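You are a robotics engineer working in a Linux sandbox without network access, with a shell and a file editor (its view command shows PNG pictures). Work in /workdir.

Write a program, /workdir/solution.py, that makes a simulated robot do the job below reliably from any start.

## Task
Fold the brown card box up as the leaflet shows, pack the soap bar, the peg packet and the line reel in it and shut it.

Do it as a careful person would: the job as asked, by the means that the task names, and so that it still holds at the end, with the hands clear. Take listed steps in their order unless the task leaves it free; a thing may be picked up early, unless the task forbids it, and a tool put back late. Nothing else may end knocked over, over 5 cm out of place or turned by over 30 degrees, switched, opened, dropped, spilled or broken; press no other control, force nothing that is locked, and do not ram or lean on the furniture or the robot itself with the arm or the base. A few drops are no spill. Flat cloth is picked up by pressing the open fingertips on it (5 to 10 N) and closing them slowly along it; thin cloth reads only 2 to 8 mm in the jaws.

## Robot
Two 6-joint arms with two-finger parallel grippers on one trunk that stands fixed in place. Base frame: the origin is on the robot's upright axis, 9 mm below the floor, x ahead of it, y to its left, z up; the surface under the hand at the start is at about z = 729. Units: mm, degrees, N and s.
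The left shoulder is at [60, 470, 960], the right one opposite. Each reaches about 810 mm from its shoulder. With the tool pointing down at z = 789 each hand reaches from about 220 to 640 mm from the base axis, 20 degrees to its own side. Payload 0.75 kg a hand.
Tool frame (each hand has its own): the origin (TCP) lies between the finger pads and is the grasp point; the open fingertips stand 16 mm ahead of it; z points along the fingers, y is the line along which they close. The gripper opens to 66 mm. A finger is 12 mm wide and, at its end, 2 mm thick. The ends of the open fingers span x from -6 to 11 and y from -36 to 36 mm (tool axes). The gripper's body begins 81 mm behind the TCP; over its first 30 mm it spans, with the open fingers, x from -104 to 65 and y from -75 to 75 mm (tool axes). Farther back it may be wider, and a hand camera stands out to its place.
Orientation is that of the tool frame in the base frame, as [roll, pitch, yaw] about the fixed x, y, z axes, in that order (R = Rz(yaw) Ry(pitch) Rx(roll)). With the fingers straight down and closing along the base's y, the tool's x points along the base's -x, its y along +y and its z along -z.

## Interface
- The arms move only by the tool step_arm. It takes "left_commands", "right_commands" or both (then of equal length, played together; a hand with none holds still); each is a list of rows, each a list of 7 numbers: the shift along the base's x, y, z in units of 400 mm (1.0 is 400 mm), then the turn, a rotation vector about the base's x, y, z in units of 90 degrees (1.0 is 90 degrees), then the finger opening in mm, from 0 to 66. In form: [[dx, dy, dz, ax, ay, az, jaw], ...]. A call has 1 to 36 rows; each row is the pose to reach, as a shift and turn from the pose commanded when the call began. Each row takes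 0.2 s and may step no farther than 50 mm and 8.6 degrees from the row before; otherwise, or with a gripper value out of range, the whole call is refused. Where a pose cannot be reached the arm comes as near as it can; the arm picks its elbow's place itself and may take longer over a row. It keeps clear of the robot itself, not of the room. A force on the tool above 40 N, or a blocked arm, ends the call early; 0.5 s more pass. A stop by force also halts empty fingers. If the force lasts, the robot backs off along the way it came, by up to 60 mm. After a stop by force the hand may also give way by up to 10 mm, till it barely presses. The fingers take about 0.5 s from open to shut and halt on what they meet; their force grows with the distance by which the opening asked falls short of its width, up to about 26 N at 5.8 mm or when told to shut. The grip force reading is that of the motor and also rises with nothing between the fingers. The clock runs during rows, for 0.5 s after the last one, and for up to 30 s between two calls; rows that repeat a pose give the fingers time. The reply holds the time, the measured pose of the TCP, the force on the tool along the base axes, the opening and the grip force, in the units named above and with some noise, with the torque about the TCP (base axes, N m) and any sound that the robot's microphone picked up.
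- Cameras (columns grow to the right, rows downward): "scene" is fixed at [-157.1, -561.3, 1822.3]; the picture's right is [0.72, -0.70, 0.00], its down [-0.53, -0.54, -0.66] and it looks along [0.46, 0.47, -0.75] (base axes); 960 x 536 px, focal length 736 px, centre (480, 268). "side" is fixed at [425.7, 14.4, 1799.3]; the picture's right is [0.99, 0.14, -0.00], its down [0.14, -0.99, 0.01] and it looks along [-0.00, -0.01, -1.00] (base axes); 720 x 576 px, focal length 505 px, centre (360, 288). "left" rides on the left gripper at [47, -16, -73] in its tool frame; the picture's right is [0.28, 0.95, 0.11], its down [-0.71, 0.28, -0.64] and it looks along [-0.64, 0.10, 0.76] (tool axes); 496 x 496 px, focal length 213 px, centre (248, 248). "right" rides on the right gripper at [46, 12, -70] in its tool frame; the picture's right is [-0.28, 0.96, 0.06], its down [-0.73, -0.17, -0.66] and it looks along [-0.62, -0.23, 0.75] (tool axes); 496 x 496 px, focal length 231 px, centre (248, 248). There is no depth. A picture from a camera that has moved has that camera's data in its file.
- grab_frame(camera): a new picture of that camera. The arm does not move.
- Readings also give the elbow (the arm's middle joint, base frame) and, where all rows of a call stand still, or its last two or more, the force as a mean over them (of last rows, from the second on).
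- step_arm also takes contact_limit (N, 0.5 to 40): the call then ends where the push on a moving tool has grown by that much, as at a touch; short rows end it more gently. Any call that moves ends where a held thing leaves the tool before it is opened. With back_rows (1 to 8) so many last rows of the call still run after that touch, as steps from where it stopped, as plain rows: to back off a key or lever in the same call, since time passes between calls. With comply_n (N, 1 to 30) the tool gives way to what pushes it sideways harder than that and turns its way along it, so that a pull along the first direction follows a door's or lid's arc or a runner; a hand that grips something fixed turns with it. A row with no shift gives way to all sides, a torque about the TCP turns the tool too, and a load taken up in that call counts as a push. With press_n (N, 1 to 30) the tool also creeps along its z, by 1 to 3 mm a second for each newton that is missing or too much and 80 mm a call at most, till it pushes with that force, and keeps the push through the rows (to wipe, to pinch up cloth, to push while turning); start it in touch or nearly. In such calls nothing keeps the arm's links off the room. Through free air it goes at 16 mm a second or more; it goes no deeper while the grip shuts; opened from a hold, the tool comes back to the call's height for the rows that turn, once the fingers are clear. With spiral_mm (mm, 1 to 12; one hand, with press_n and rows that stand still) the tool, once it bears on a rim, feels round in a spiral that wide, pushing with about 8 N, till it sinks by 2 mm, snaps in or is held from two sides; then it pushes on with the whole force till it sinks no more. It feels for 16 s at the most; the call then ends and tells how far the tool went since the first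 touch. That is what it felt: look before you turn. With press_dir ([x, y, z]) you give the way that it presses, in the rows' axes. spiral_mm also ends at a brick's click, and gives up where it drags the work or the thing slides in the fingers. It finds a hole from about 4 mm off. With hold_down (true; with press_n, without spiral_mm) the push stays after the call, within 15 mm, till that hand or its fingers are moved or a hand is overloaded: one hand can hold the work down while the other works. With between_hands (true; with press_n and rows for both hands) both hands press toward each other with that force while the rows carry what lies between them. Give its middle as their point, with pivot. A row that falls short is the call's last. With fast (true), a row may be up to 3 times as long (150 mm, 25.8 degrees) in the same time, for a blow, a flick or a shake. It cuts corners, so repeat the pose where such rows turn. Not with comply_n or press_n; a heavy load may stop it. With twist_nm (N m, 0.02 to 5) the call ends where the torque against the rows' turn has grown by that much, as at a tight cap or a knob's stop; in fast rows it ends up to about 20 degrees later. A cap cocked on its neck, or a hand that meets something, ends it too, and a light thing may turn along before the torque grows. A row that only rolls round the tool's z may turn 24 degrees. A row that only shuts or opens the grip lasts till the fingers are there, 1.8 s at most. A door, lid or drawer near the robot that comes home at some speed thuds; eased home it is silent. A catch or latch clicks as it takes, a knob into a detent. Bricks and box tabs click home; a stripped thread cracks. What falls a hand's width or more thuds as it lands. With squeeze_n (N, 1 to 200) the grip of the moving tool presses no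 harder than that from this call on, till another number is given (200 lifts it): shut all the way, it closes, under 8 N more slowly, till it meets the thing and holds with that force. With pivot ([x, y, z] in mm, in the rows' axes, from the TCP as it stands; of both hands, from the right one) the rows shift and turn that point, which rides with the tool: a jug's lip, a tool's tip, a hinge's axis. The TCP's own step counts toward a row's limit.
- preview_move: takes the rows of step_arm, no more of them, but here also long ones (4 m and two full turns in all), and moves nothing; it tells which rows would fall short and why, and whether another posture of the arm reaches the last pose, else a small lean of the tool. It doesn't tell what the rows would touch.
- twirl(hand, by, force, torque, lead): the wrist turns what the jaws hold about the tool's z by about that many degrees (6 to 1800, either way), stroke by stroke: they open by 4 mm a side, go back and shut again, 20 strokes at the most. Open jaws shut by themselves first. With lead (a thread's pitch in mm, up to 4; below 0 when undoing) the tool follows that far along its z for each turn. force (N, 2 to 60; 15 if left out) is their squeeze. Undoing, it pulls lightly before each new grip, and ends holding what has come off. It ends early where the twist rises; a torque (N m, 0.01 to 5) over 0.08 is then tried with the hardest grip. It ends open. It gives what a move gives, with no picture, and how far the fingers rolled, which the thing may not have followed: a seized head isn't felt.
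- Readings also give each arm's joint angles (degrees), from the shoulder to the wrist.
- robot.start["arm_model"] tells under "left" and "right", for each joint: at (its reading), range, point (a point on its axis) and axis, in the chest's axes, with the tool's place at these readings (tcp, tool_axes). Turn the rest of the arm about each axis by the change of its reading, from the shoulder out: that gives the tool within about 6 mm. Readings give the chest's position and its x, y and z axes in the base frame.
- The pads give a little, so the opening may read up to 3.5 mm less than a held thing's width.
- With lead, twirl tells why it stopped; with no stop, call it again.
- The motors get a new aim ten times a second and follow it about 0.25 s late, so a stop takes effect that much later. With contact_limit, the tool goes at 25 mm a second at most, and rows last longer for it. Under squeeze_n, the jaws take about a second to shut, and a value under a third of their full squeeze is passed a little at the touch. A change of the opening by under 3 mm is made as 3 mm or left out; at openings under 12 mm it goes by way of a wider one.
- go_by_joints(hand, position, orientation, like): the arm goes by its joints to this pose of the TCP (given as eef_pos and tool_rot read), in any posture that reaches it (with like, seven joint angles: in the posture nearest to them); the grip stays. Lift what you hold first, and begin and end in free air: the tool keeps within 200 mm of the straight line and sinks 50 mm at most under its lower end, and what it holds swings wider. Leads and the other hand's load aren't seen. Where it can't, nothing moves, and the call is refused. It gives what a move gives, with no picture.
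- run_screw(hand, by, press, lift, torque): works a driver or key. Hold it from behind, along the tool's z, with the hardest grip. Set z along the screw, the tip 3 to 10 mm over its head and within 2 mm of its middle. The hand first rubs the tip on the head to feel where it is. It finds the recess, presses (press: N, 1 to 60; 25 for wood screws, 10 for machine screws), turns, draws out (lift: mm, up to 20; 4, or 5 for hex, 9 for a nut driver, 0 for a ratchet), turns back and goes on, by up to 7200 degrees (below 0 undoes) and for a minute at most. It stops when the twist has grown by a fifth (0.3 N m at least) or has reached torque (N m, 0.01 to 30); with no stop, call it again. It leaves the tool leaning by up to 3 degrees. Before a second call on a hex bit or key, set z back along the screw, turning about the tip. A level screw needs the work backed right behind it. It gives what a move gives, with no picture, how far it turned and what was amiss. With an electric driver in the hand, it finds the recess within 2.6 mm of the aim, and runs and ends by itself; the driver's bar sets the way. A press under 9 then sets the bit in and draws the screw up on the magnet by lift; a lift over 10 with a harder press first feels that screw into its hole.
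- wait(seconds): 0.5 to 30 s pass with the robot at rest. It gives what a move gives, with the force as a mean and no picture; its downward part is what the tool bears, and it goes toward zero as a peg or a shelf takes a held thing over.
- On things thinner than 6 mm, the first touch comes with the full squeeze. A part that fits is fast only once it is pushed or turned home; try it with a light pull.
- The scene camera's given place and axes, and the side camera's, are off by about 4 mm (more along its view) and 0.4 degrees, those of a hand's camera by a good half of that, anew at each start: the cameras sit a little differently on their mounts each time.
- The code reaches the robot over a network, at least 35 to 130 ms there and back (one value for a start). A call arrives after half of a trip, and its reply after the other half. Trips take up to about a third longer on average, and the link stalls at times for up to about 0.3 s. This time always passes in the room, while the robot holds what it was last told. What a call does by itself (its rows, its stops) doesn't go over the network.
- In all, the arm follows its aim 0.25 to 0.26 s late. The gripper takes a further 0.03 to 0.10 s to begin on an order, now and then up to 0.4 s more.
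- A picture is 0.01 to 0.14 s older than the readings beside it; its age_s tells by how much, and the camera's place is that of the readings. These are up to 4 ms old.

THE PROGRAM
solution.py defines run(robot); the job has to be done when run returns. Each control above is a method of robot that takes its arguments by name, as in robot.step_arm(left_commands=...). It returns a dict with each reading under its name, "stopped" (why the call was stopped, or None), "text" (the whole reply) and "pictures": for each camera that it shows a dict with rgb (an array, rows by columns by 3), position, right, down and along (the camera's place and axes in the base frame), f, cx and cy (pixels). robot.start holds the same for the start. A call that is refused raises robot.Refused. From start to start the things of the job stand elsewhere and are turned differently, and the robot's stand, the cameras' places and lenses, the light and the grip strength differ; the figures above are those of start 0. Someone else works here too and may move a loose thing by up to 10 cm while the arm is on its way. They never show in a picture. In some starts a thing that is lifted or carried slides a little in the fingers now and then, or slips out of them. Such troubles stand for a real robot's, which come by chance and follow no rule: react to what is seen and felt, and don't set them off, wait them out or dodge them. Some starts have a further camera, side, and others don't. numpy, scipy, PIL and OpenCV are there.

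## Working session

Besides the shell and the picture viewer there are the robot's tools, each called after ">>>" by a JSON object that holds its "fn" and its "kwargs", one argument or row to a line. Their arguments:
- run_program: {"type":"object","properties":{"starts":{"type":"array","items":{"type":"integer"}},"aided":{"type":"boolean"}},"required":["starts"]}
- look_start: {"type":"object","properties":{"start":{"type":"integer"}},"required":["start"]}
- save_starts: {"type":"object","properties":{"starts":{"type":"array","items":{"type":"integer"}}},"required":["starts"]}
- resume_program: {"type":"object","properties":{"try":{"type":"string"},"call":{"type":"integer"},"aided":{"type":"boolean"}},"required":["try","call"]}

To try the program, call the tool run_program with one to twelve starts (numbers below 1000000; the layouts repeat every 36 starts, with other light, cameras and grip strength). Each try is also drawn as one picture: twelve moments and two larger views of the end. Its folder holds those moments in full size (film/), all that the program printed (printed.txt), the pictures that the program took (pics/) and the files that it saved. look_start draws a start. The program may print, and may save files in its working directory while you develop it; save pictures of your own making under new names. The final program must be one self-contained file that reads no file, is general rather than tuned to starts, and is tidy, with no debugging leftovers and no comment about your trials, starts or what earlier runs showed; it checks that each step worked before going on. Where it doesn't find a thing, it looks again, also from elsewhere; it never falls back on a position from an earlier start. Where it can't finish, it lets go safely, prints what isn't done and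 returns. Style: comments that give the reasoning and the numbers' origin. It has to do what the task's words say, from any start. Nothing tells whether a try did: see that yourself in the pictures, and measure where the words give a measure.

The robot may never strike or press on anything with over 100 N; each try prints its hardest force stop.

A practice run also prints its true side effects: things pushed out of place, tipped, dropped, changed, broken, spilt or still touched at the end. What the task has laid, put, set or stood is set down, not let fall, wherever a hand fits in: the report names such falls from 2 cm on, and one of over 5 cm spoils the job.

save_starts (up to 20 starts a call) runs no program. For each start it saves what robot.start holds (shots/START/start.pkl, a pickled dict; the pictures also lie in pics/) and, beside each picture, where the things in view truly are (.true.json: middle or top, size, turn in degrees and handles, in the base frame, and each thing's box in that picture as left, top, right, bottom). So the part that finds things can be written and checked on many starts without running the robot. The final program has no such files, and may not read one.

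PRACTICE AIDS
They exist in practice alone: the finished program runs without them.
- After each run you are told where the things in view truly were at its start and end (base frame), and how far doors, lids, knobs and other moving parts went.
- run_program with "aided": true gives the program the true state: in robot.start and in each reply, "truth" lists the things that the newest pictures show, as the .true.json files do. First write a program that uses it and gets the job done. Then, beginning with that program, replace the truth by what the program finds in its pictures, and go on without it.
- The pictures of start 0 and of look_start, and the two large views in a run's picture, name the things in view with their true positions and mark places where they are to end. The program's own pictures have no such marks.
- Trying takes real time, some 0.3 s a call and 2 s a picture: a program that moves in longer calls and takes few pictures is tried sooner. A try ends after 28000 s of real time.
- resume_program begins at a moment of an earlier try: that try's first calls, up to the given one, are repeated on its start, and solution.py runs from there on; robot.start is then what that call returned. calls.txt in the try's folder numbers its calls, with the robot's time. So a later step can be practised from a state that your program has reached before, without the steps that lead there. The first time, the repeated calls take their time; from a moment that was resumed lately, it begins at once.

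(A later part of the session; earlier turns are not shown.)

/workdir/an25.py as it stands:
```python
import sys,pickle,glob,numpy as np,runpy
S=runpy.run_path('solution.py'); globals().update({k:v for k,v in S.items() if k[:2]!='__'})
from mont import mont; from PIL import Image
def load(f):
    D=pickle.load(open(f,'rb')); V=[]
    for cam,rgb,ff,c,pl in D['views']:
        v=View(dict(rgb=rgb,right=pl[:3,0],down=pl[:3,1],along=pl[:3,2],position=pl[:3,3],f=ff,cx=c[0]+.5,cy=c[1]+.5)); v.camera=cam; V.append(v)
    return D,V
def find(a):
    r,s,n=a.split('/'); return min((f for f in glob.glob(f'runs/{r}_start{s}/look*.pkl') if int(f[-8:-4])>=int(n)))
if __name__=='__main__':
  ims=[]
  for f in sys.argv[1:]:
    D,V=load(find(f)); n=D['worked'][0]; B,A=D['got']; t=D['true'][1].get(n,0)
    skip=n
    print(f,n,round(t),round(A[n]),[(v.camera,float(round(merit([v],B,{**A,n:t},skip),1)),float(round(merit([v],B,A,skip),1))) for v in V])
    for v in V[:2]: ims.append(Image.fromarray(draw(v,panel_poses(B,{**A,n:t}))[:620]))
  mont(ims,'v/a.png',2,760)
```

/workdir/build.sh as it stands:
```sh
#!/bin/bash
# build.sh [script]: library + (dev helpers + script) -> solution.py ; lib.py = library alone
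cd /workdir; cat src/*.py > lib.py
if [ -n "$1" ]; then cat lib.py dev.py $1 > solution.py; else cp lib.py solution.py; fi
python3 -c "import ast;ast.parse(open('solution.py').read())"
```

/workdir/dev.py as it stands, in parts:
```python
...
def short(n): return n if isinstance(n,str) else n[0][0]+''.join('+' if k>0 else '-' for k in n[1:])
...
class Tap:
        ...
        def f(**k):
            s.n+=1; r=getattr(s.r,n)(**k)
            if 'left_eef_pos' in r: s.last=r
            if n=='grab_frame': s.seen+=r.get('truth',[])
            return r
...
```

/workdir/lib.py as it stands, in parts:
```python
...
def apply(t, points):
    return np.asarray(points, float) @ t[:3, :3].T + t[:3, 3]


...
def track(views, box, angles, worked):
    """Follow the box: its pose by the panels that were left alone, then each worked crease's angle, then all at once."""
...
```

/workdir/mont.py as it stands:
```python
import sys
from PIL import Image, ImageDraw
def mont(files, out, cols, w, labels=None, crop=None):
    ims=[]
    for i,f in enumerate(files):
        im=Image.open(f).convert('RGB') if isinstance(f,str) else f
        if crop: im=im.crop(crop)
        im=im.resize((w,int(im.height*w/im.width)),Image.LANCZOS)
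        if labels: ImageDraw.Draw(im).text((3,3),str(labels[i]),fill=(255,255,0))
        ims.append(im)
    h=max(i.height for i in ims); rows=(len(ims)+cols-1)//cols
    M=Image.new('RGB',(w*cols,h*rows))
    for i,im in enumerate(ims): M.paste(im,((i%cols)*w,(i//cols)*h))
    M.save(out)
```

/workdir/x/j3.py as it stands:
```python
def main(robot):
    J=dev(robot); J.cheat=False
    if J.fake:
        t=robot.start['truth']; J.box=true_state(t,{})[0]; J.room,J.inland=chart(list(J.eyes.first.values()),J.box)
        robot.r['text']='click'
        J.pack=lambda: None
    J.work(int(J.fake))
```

```bash
cd /workdir && cat dev.py && cat ed.py lg.sh
```

```text
import pickle
np.set_printoptions(precision=1,suppress=True,linewidth=200)
def log(*a):
    with open('log.txt','a') as f: print(*a,file=f)
def draw(view,panels,place=None,s=2,col=(0,255,255),img=None):
    place=view.place if place is None else place
    im=cv2.resize(view.rgb,None,fx=s,fy=s,interpolation=cv2.INTER_CUBIC) if img is None else img
    e=Edges(view,place,panels,2)
    for p,sc in zip(e.pixel,e.score): cv2.circle(im,tuple(int(round(a)) for a in (p+.5)*s-.5),1,col if sc[1:4].max()>.3 else (255,0,0),-1)
    return im
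OFFS={18:{'left':[-0.09,0.0,-0.1,0.5,0.29,2.3],'right':[0.09,0.15,-0.38,-0.18,0.47,-1.19]}}
NAMES={'front wall':'front','wall top':'top','inner wall':'inner','back wall':'back','lid':'lid','lid flap':'flap','left side':('side',-1),'right side':('side',1),'left lid wing':('wing',-1),'right lid wing':('wing',1),
 'left front ear':('ear',-1,-1),'right front ear':('ear',1,-1),'left back ear':('ear',-1,1),'right back ear':('ear',1,1)}
def short(n): return n if isinstance(n,str) else n[0][0]+''.join('+' if k>0 else '-' for k in n[1:])
MID={'base':(0,0),'front':(0,-114.8),'top':(0,-143.6),'inner':(0,-172),'back':(0,114.7),'lid':(0,224.4)}
for s_ in (-1,1):
    MID['side',s_]=(122.1*s_,0); MID['ear',s_,-1]=(122.1*s_,-115.1); MID['ear',s_,1]=(122.1*s_,114.2)
def true_state(truth,A):
    C={}
    for t in truth:
        n=t['name'].replace('brown card box ','')
        if n in NAMES: A[NAMES[n]]=t['now']; C[NAMES[n]]=t['centre']
        if n=='brown card box': C['base']=t['centre']
    F=frames(A); ks=[k for k in C if k in MID and (CUT[k][0] in C or k=='base')]
    if len(ks)<3: return None,C
    p=np.array([apply(F[k],[*MID[k],0]) for k in ks]); q=np.array([C[k] for k in ks])
    r=Rotation.align_vectors(q-q.mean(0),p-p.mean(0))[0].as_matrix()
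    if r[2,2]>np.cos(np.radians(.8)): r=turn(Z,heading(r[:,0]))
    return pose(q.mean(0)-r@p.mean(0),r),C
def tr(robot,label,cams=('side','scene'),A={}):
    T=[]
    for c in cams:
        r=robot.grab_frame(camera=c); T+=r['truth']
        from PIL import Image
        tr.n=getattr(tr,'n',0)+1; Image.fromarray(r['pictures'][c]['rgb']).save(f't{tr.n:03d}_{c}_{label}.png')
    B,C=true_state(T,A)
    log(getattr(robot,'n','')-len(cams),label,None if B is None else f'{B[:3,3]} yaw {heading(B[:3,0]):.1f} tilt {np.degrees(np.arccos(min(1,B[2,2]))):.0f}',' '.join(f'{short(n)}={A[n]:.1f}'+'?'*(n not in C) for n in PANELS if n in A and abs(A[n])>.6))
    return B,dict(A)
def hand(p,toward,across,at=(3.5,0,16)):
    z=unit(toward); y=unit(np.asarray(across,float)-z*(z@across)); R=np.array([np.cross(y,z),y,z]).T
    return pose(np.asarray(p,float)-R@at,R)
import time
class Dev(Folder):
    cheat=True; verbose=True
    def note(s,*a): log('  #',*[short(k) if isinstance(k,tuple) and k in CUT else k for k in a])
    def truth(s):
        s.real=getattr(s,'real',{}); B,C=true_state(s.robot.seen,s.real); s.robot.seen=[]
        if B is not None:
            if not hasattr(s,'off'): s.off=s.box@inverse(B); log('  # off',(s.box-B)[:3,3],round(heading(s.off[:3,0]),2))
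            B=s.off@B
        return B,C
    def dump(s,name,views,**k): pickle.dump(dict(views=[(v.camera,v.rgb,v.f,v.centre,v.place) for v in views],box=s.box,**k),open(name+'.pkl','wb'))
    def found(s,name,camera,f):
        t=[t for t in s.robot.seen if t['name']==name][-1:]; s.robot.seen=[]; p=f[1]
        e=[f"| err {p[:2,3]-t[0]['centre'][:2]-(s.off-np.eye(4))[:2]@p[:,3]} {wrap(heading(p[:3,0])-t[0]['yaw'],180):.0f} w{f[2]-t[0]['size'][1]:+.0f}"] if t and hasattr(s,'off') else []
        log(s.robot.n-1,f"t{s.hands.reply['t']:.0f}",name[:4],camera,f'fit {f[0]:.2f}',p[:2,3].round(),round(heading(p[:3,0])),*e)
    def survey(s):
        super().survey()
        if s.robot.seen: s.truth()
    def feel(s,c=None,n=None):
        a={}
        if n and s.verbose and not s.fake and 'truth' in s.robot.start: true_state(s.robot.grab_frame(camera=s.arm.hand)['truth'],a); s.robot.seen=[]
        log('   ',st(s,c) if c else f'F {s.arm.force} o {s.arm.opening}',*[f'{short(k)}={a[k]:.0f}' for k in ([CUT[n][0]]*(n[0]=='ear')+[k for k in branch([n]) if k==n or k[0]!='ear']+[('ear',1,-1),('side',1)]*(n=='front') if n else []) if k in a],'clicks %d'%s.hands.clicks if n=='front' else '')
    def spy(s,label,c):
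        if s.fake or 'truth' not in s.robot.start: return
        a={}; r=s.robot.grab_frame(camera='scene'); B,_=true_state(r['truth'],a); s.robot.seen=[]
        tips=[apply(inverse(c.frame)@A.true(),TIP)[1:] for A in (s.hands.left,s.hands.right)]
        log(s.robot.n-1,label,None if B is None else (inverse(s.box)@s.off@B)[:3,3],*[f'{short(k)}={a[k]:.0f}' for k in branch(['back']) if k in a],'L',tips[0],s.hands.left.load,'R',tips[1],s.hands.right.load)
    def see(s,views,worked):
        if s.fake:
            s.support=.7
            for n in worked[:1]: s.angles[n]=min(s.angle(n)+(25 if n[0]!='ear' else 110),{'ear':85,'side':91,'wing':95}.get(n[0],80))
            return
        before=s.box.copy(),dict(s.angles); t=time.process_time(); err=None
        try: super().see(views,worked)
        except Failed as e: err=e
        t=time.process_time()-t
        head=f"{s.robot.n-len(views)+1} t{s.hands.reply['t']:.0f}/{time.time()-s.robot.t0:.0f} {'+'.join(map(short,worked[:1])) or 'pose'}"
        B,C=s.truth() if s.robot.seen else (None,{})
        pickle.dump(dict(views=[(v.camera,v.rgb,v.f,v.centre,v.place) for v in views],worked=worked,before=before,true=(B,dict(getattr(s,'real',{})),list(C)),got=(s.box,s.angles)),open(f'look{s.robot.n:04d}.pkl','wb'))
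        if B is None:
            log(head,s.box[:2,3],f'{heading(s.box[:3,0]):.1f}',*[f'{short(n)}={a:.0f}' for n,a in s.angles.items() if n in worked or abs(a-before[1].get(n,0))>2],f'sup {s.support:.2f}')
        else:
            E={n:s.angle(n)-s.real[n] for n in s.real if n in C}; d=s.amiss(B)
            bad=d>4 or any(abs(e)>8 for n,e in E.items() if n!='inner')
            log(head,B[:2,3],f'{heading(B[:3,0]):.1f}',*[f'{short(n)}={a:.0f}' for n,a in s.real.items() if n in worked or abs(a-before[1].get(n,0))>3],f'| err {d:.1f}',*[f'{short(n)}{e:+.0f}' for n,e in E.items() if abs(e)>2.5],f'sup {s.support:.2f} {t:.1f}s'+' BAD'*bool(bad))
            if bad and s.cheat: s.box,s.angles,err=pose([*B[:2,3],s.box[2,3]],turn(Z,heading(B[:3,0]))),{n:a for n,a in s.real.items() if n in s.angles or abs(a)>3},None
        s.robot.save()
        if err: raise err
class Tap:
    """robot wrapper: saves the program's state before each call, keyed by the last motion's time, for resume_program"""
    def __init__(s,robot): s.r=robot; s.start=robot.start; s.Refused=robot.Refused; s.J=None; s.last=None; s.n=0; s.seen=[]; s.t0=time.time()
    def save(s):
        if s.J is None or s.last is None or type(s.r).__name__=='Fake': return
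        if hasattr(s.J,'room') and not hasattr(s.J,'maps'):
            s.J.maps='/workdir/maps/%.0f.pkl'%s.J.room.sum(); pickle.dump((s.J.room,s.J.inland),open(s.J.maps,'wb'))
        st=({h:dict(a.__dict__) for h,a in s.J.hands.arms.items()},{k:v for k,v in s.J.__dict__.items() if k not in ('robot','hands','arm','eyes','room','inland') and not callable(v)},s.n,
            {k:v for k,v in s.J.eyes.__dict__.items() if k not in ('robot','arms','first')} if hasattr(s.J,'eyes') else {})
        pickle.dump(st,open(key(s.last),'wb'))
    def __getattr__(s,n):
        def f(**k):
            s.n+=1; r=getattr(s.r,n)(**k)
            if 'left_eef_pos' in r: s.last=r
            if n=='grab_frame': s.seen+=r.get('truth',[])
            return r
        return f
def key(r): return '/workdir/state/'+'_'.join(f'{a:.1f}' for a in [r['t'],*r['left_eef_pos'],*r['right_eef_pos']])+'.pkl'
def dev(robot,i=18,cls=None):
    import glob
    robot=Tap(robot)
    if not robot.start.get('pictures'):
        robot.start=dict(robot.start,pictures={})
        for c in ('scene','side','left','right'):
            try: robot.start['pictures'].update(robot.r.grab_frame(camera=c)['pictures'])
            except robot.Refused: pass
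    J=(cls or Dev)(robot); robot.J=J
    if robot.start['t']>1:
        me=np.array([robot.start['t'],*robot.start['left_eef_pos'],*robot.start['right_eef_pos']])
        f=min(glob.glob('/workdir/state/*'),key=lambda f:abs(np.array(f[15:-4].split('_'),float)-me)@[3,1,1,1,1,1,1])
        arms,job,robot.n,eyes=pickle.load(open(f,'rb')); log('resumed',f[15:-4],me)
        for g in sorted(glob.glob('/workdir/runs/*/calls.txt'))[::-1]:
            k=[int(l.split()[0]) for l in open(g) if l.split()[1:4]==[f"{robot.start['t']:.1f}",'s','step_arm'] and abs(int(l.split()[0])-robot.n)<6]
            if k: robot.n=k[0]+len(robot.start['pictures']); break
        for h in HANDS: J.hands.arms[h].__dict__.update(arms[h],error=arms[h]['error'][:6])
        J.__dict__.update(job)
        if 'maps' in job: J.room,J.inland=pickle.load(open(J.maps,'rb'))
        if eyes: J.eyes.__dict__.update(eyes)
    play=J.hands.play
    def play2(*a,**k): r=play(*a,**k); robot.save(); return r
    J.hands.play=play2
    J.fake=type(robot.r).__name__=='Fake'
    return J

def run(robot):
    try: main(robot)
    except Failed as e: log('FAILED',e)
def ang(J,n):
    a={}; true_state(J.robot.grab_frame(camera='left' if n!='front' else 'scene')['truth'],a); return a.get(n) if n not in('top','front','inner') else ' '.join(f'{a[k]:.0f}' if k in a else '?' for k in['front','top','inner']+[('side',-1),('side',1),('ear',-1,-1),('ear',1,-1)]*(n=='front'))
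def st(J,c):
    A=J.arm; t=apply(inverse(c.frame)@A.true(),[[c.corner,s*c.flip*A.opening/2,16] for s in (-1,1)])
    return f"in {t[0,1]:.1f},{t[0,2]:.1f} out {t[1,1]:.1f},{t[1,2]:.1f} ({heading(t[1,1:]):.1f}) P {A.push+A.load} F {A.force} o {A.opening} g {J.hands.reply[A.hand+'_grasp_force']}"
def probe(J,c,name,tag=''):
    a={}; B,_=true_state(J.robot.grab_frame(camera=J.arm.hand)['truth'],a); J.robot.seen=[]
    d=0 if B is None else ((J.off@B)[:3,3]-J.box[:3,3])@c.frame[:3,1]
    t=J.tips(c); A=J.arm
    log(f"  {tag} lean {heading(t[1]-t[0]):.1f} flap",*[f'{a.get(n,np.nan):.1f}' for n in branch([name])[:2]],f"o {A.opening} g {J.hands.reply[A.hand+'_grasp_force']} in {t[0,0]-d:.1f},{t[0,1]:.1f} out {t[1,0]-d:.1f},{t[1,1]:.1f} d {d:.1f} F {A.force@c.frame[:3,1]:.0f},{A.force[2]:.0f}")
    return a.get(name,0)
"""tiny editing helpers: sub(file, old, new), method(file, name, text)"""
import re
def sub(f,a,b,n=1):
    f='/workdir/src/'+f if '/' not in f else f
    s=open(f).read(); assert s.count(a)>=1 and (n==0 or s.count(a)==n),(s.count(a),a); open(f,'w').write(s.replace(a,b))
def method(f,name,text,indent='    '):
    f='/workdir/src/'+f if '/' not in f else f
    s=open(f).read(); m=re.search(r'^'+indent+r'def '+name+r'\(.*?(?=^'+indent+r'def |^\S|\Z)' if indent else r'^def '+name+r'\(.*?\n(?=^\S|\Z)',s,re.S|re.M); assert m,name
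    tail=re.search(r'\n*$',m[0])[0]
    open(f,'w').write(s[:m.start()]+(text.strip('\n')+tail if text.strip() else '')+s[m.end():])
# lg.sh RUN START [pattern] [width]
sed -e 's/np.float[0-9]*//g; s/array//g; s/  */ /g; s/\[ /[/g; s/ \]/]/g; s/ sup 0\././; s/ [0-9.]*s$//; s/\/[0-9]* / /' runs/$1_start$2/log.txt | grep -E "${3:-.}" | cut -c1-${4:-150}
```

```bash
cd /workdir && ls shots | wc -l && for d in shots/*; do ls $d/pics | grep -c "side.png" | tr '\n' ' '; done; echo; ls shots | tr '\n' ' '; echo; cat an26.py; cat fake.py; ls state | wc -l; du -sh state runs
```

```text
52
1 1 1 1 1 1 1 1 1 1 1 1 1 1 1 1 1 1 1 1 1 1 1 1 1 1 1 1 1 1 1 1 1 1 1 1 1 1 1 1 1 1 1 1 1 1 1 1 1 1 1 1 
0 1 10 100 101 102 103 104 105 106 107 11 12 13 14 15 16 17 18 19 2 20 21 22 23 24 25 26 27 28 29 3 30 31 32 33 34 35 4 5 5000 5001 5002 5003 6 7 77777 77778 8 9 900001 900002 
# tracker benchmark over saved looks: python3 an26.py RUN [RUN..]
import os; os.environ['OMP_NUM_THREADS']=os.environ['OPENBLAS_NUM_THREADS']='1'
from an25 import *; from multiprocessing import Pool; import cv2; cv2.setNumThreads(1)
def one(f):
    D,V=load(f); B,T,C=D['true']
    if B is None or not D['worked'] or (SKIP and D['worked'][0] not in SKIP): return
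    b,A,s=track(V,*D['before'],D['worked'])
    tot=lambda A,n:A.get(n,0)+(.88*A.get('inner',0) if n=='top' else 0)
    E={n:(round(tot(T,n)),round(tot(A,n))) for n in D['worked'] if n in C and n!='inner'}
    if 'top' in E and 'inner' in T and abs(A.get('inner',0)-T['inner'])>12: E['inner']=(round(T['inner']),round(A.get('inner',0)))
    ends=[[0,-150,0],[0,250,0]]
    return f[5:-4].replace('_start','/').replace('look',''),E,np.linalg.norm(apply(B,ends)-apply(b,ends),axis=1).max(),s
SKIP=os.environ.get('SKIP','').split()
if __name__=='__main__':
    fs=sorted(f for r in sys.argv[1:] for f in glob.glob(f'runs/{r}_start*/look*.pkl'))
    R=[r for r in Pool(2).map(one,fs,8) if r]
    e=np.array([a-t for r in R for t,a in r[1].values()])
    print(len(R),'looks; >3:',(abs(e)>3).sum(),'>6:',(abs(e)>6).sum(),'>12:',(abs(e)>12).sum())
    print('; '.join(r[0]+' '+' '.join(f'{short(n)} {t}>{a}' for n,(t,a) in r[1].items() if abs(t-a)>6) for r in R if any(abs(t-a)>6 for t,a in r[1].values())))
    for k in 'swfbte':
        d=np.array([(a-t) for r in R for n,(t,a) in r[1].items() if short(n)[0]==k and t>60 and abs(a-t)<9])
        if len(d): print(k,len(d),round(d.mean(),1),round(d.std(),1),end=' | ')
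# kinematic stand-in: python3 fake.py START [START..]  (checks reach/syntax only)
import sys,os,runpy,pickle,json,glob,numpy as np,traceback
sys.path.insert(0,'/workdir'); import lib
from scipy.spatial.transform import Rotation
class Fake:
    class Refused(Exception): pass
    def __init__(s,i):
        s.start=pickle.load(open(f'/workdir/shots/{i}/start.pkl','rb')); T={}
        for f in sorted(glob.glob(f'/workdir/shots/{i}/pics/*.true.json'))[::-1]:
            for t in json.load(open(f))['things']: T[t['name']]=t
        s.start['truth']=list(T.values()); s.r=dict(s.start); s.a={h:lib.Arm(s.start,h) for h in lib.HANDS}; s.n=0
    def step_arm(s,**k):
        s.r=dict(s.r); s.n+=1
        for h,a in s.a.items():
            rows=k.get(h+'_commands')
            if not rows: continue
            assert len(rows)<=36
            d=np.diff(np.array([[0]*7]+rows),axis=0)
            assert np.linalg.norm(d[:,:3],axis=1).max()*400<=50 and np.linalg.norm(d[:,3:6],axis=1).max()*90<=14
            c=a.command
            for r in rows:
                a.command=lib.pose(c[:3,3]+400*np.array(r[:3]),lib.rot(np.array(r[3:6])*np.pi/2)@c[:3,:3])
                q,m=a.solve(a.command,a.q); q=q+lib.SAG*a.loads(q); b=a.band(q); a.q=np.clip(a.q,q-b,q+b)
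            T=a.chain(a.q)[0]
            s.r.update({h+'_eef_pos':T[:3,3],h+'_tool_rot':Rotation.from_matrix(T[:3,:3]).as_euler('xyz',degrees=True),h+'_joint angles':np.insert(a.q,2,0),h+'_finger_gap':r[6]})
        s.r['t']+=.2*len(k.get('left_commands') or k['right_commands'])+.6
        return s.r
    def wait(s,**k): return s.r
    def preview_move(s,**k): return {"text":""}
    def grab_frame(s,camera): return {'pictures':{camera:s.start['pictures'][camera]},'truth':s.start['truth']}
os.makedirs('/tmp/fk',exist_ok=True); os.chdir('/tmp/fk')
for i in sys.argv[1:]:
    open('log.txt','w'); r=Fake(i)
    try: runpy.run_path('/workdir/solution.py')['run'](r); print(i,'ok',r.n,round(r.r['t']))
    except Exception: print(i,traceback.format_exc()[-700:])
8274
70M	state
12G	runs
```

```bash
cd /workdir && cat an25.py && ./build.sh x/j3.py && cat > an30.py <<'E'
# tracker variants over saved looks: python3 an30.py VARIANT NOSIDE SKIP RUN..
import os; os.environ['OMP_NUM_THREADS']=os.environ['OPENBLAS_NUM_THREADS']='1'
from an25 import *; from multiprocessing import Pool; import cv2; cv2.setNumThreads(1)
def one(f):
    D,V=load(f); B,T,C=D['true']
    if B is None or not D['worked'] or (SKIP and short(D['worked'][0])[0:2] not in SKIP): return
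    if NOSIDE: V=[v for v in V if v.camera!='side']
    b,A,s=track(V,*D['before'],D['worked'])
    tot=lambda A,n:A.get(n,0)+(.88*A.get('inner',0) if n=='top' else 0)
    E={n:(round(tot(T,n)),round(tot(A,n))) for n in D['worked'] if n in C and n!='inner'}
    ends=[[0,-150,0],[0,250,0]]
    return f[5:-4].replace('_start','/').replace('look',''),E,np.linalg.norm(apply(B,ends)-apply(b,ends),axis=1).max(),s
SKIP=os.environ.get('ONLY','').split(); NOSIDE=int(os.environ.get('NOSIDE',0))
if __name__=='__main__':
    fs=sorted(f for r in sys.argv[1:] for f in glob.glob(f'runs/{r}_start*/look*.pkl'))
    R=[r for r in Pool(2).map(one,fs,8) if r]
    e=np.array([a-t for r in R for t,a in r[1].values()])
    print(len(R),'looks; >3:',(abs(e)>3).sum(),'>6:',(abs(e)>6).sum(),'>12:',(abs(e)>12).sum(),'pose',np.percentile([r[2] for r in R],[50,95,100]),'support',np.percentile([r[3] for r in R],[0,5,50])*100)
    print('; '.join(r[0]+' '+' '.join(f'{short(n)} {t}>{a}' for n,(t,a) in r[1].items() if abs(t-a)>6) for r in R if any(abs(t-a)>6 for t,a in r[1].values())))
    for k in 'swfbte':
        d=np.array([(a-t) for r in R for n,(t,a) in r[1].items() if short(n)[0]==k and t>60 and abs(a-t)<9])
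        if len(d): print(k,len(d),round(d.mean(),1),round(d.std(),1),end=' | ')
E
time python3 an30.py 123; echo; time NOSIDE=1 python3 an30.py 123
```

```text
import sys,pickle,glob,numpy as np,runpy
S=runpy.run_path('solution.py'); globals().update({k:v for k,v in S.items() if k[:2]!='__'})
from mont import mont; from PIL import Image
def load(f):
    D=pickle.load(open(f,'rb')); V=[]
    for cam,rgb,ff,c,pl in D['views']:
        v=View(dict(rgb=rgb,right=pl[:3,0],down=pl[:3,1],along=pl[:3,2],position=pl[:3,3],f=ff,cx=c[0]+.5,cy=c[1]+.5)); v.camera=cam; V.append(v)
    return D,V
def find(a):
    r,s,n=a.split('/'); return min((f for f in glob.glob(f'runs/{r}_start{s}/look*.pkl') if int(f[-8:-4])>=int(n)))
if __name__=='__main__':
  ims=[]
  for f in sys.argv[1:]:
    D,V=load(find(f)); n=D['worked'][0]; B,A=D['got']; t=D['true'][1].get(n,0)
    skip=n
    print(f,n,round(t),round(A[n]),[(v.camera,float(round(merit([v],B,{**A,n:t},skip),1)),float(round(merit([v],B,A,skip),1))) for v in V])
    for v in V[:2]: ims.append(Image.fromarray(draw(v,panel_poses(B,{**A,n:t}))[:620]))
  mont(ims,'v/a.png',2,760)
457 looks; >3: 9 >6: 4 >12: 1 pose [0.8 1.9 3.3] support [66.5 69.9 75.6]
123/299/0363 e-- 86>-2; 123/299/0530 front 41>31; 123/299/0548 front 47>35; 123/299/0570 front 42>30
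s 64 -0.4 0.5 | w 41 -0.3 0.6 | f 11 -1.5 0.5 | t 19 -0.3 0.5 | e 48 -0.2 0.5 | 
457 looks; >3: 10 >6: 5 >12: 1 pose [0.9 2.1 3.5] support [65.5 70.4 75.9]
123/299/0363 e-- 86>-2; 123/299/0530 front 41>31; 123/299/0548 front 47>35; 123/299/0570 front 42>30; 123/463/0161 e-+ -12>-3
s 64 -0.5 0.5 | w 41 -0.3 0.7 | f 11 -1.6 0.9 | t 19 -0.2 0.5 | e 48 -0.2 0.6 | 
real	3m59.064s
user	7m36.102s
sys	0m2.134s

real	3m2.109s
user	5m46.463s
sys	0m3.323s
```

```bash
cd /workdir && sh lg.sh 123 299 't[0-9]+ (top|front|e--|pose)' 170 | head -30; python3 an25.py 123/299/363 123/299/530
```

```text
54 t120 pose [366. 221.3] -1.1 | err 0.4.77
60 t124 pose [366. 221.3] -1.1 | err 0.4.76
70 t136 pose [395.7 231.5] 4.4 | err 0.5.77
80 t148 pose [385.1 233.2] 6.6 | err 0.7.74
90 t160 pose [395.5 230.7] 8.4 | err 0.5.78
176 t311 pose [377.6 229.9] 11.7 | err 0.5.78
300 t526 pose [400. 319.4] 1.0 | err 0.9.76
347 t643 pose [400.8 320.8] -0.1 | err 0.9.76
360 t676 e-- [400.3 322.3] 1.2 e--=86 | err 0.4 e---88.76 0.7s BAD
373 t712 e-- [383. 334.3] -3.6 e--=86 | err 1.0.77
381 t727 pose [378.3 310.1] 0.2 | err 1.1.76
403 t763 top [376. 315.3] 0.5 top=16 | err 0.7.75
420 t790 top [373.5 320.9] 1.0 top=30 | err 0.7.73
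442 t824 top [375.1 332.4] 0.8 top=41 | err 0.7.70
459 t854 top [373.4 338.] 0.5 top=79 | err 0.7.76
486 t903 front [373.3 350.3] -0.4 front=22 s+=86 | err 1.0.79
508 t940 front [372.1 361.] -0.9 front=32 top=76 | err 0.8 top+3.78
527 t974 front [370.3 368.4] -1.3 front=41 top=70 | err 0.6 front-10 top+10.74 0.7s BAD
545 t1006 front [368.6 369.7] -1.8 s-=81 front=47 top=68 | err 0.2 front-13 top+14.72 0.7s BAD
567 t1043 front [368.3 380.2] -2.4 front=42 top=69 | err 0.6 front-13 top+13.74 0.7s BAD
588 t1078 front [367.3 385.2] -2.2 front=46 top=68 | err 1.2 top+14.73 0.7s BAD
596 t1094 pose [367.6 383.5] -1.9 e+-=86 top=68 s+=89 | err 0.8 top+10.74 0.2s BAD
605 t1109 pose [367.6 383.5] -1.9 top=68 | err 0.8 top+10.77 0.2s BAD
615 t1132 pose [312.9 91.4] 10.0 top=68 | err 0.4 top+8.75 0.2s BAD
624 t1144 front [313.1 91.1] 10.0 front=46 top=68 | err 0.3 top+7.72
670 t1213 pose [321.9 91.9] 10.6 | err 0.5.81
678 t1228 pose [403.8 221.2] 0.6 | err 0.8 inner+3.77
761 t1381 pose [367.1 226.8] 0.3 front=90 top=87 inner=92 | err 0.6 front-5 top-8 inner+4.75
866 t1573 pose [376.5 226.2] 0.9 top=87 inner=92 | err 0.7 top-9 inner+9.82 0.2s BAD
1045 t1944 pose [377.9 210.5] 2.4 top=88 inner=92 | err 0.4 top-9 inner+11.79 0.2s BAD
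123/299/363 ('ear', -1, -1) 86 -2 [('left', 2.1, 3.8), ('left', -1.6, 1.7), ('scene', 4.0, 0.2), ('side', 0.0, -0.4)]
123/299/530 front 41 31 [('left', 0.5, 9.5), ('left', 3.6, 2.1), ('scene', 2.6, 12.6), ('side', 1.0, -5.6)]
```

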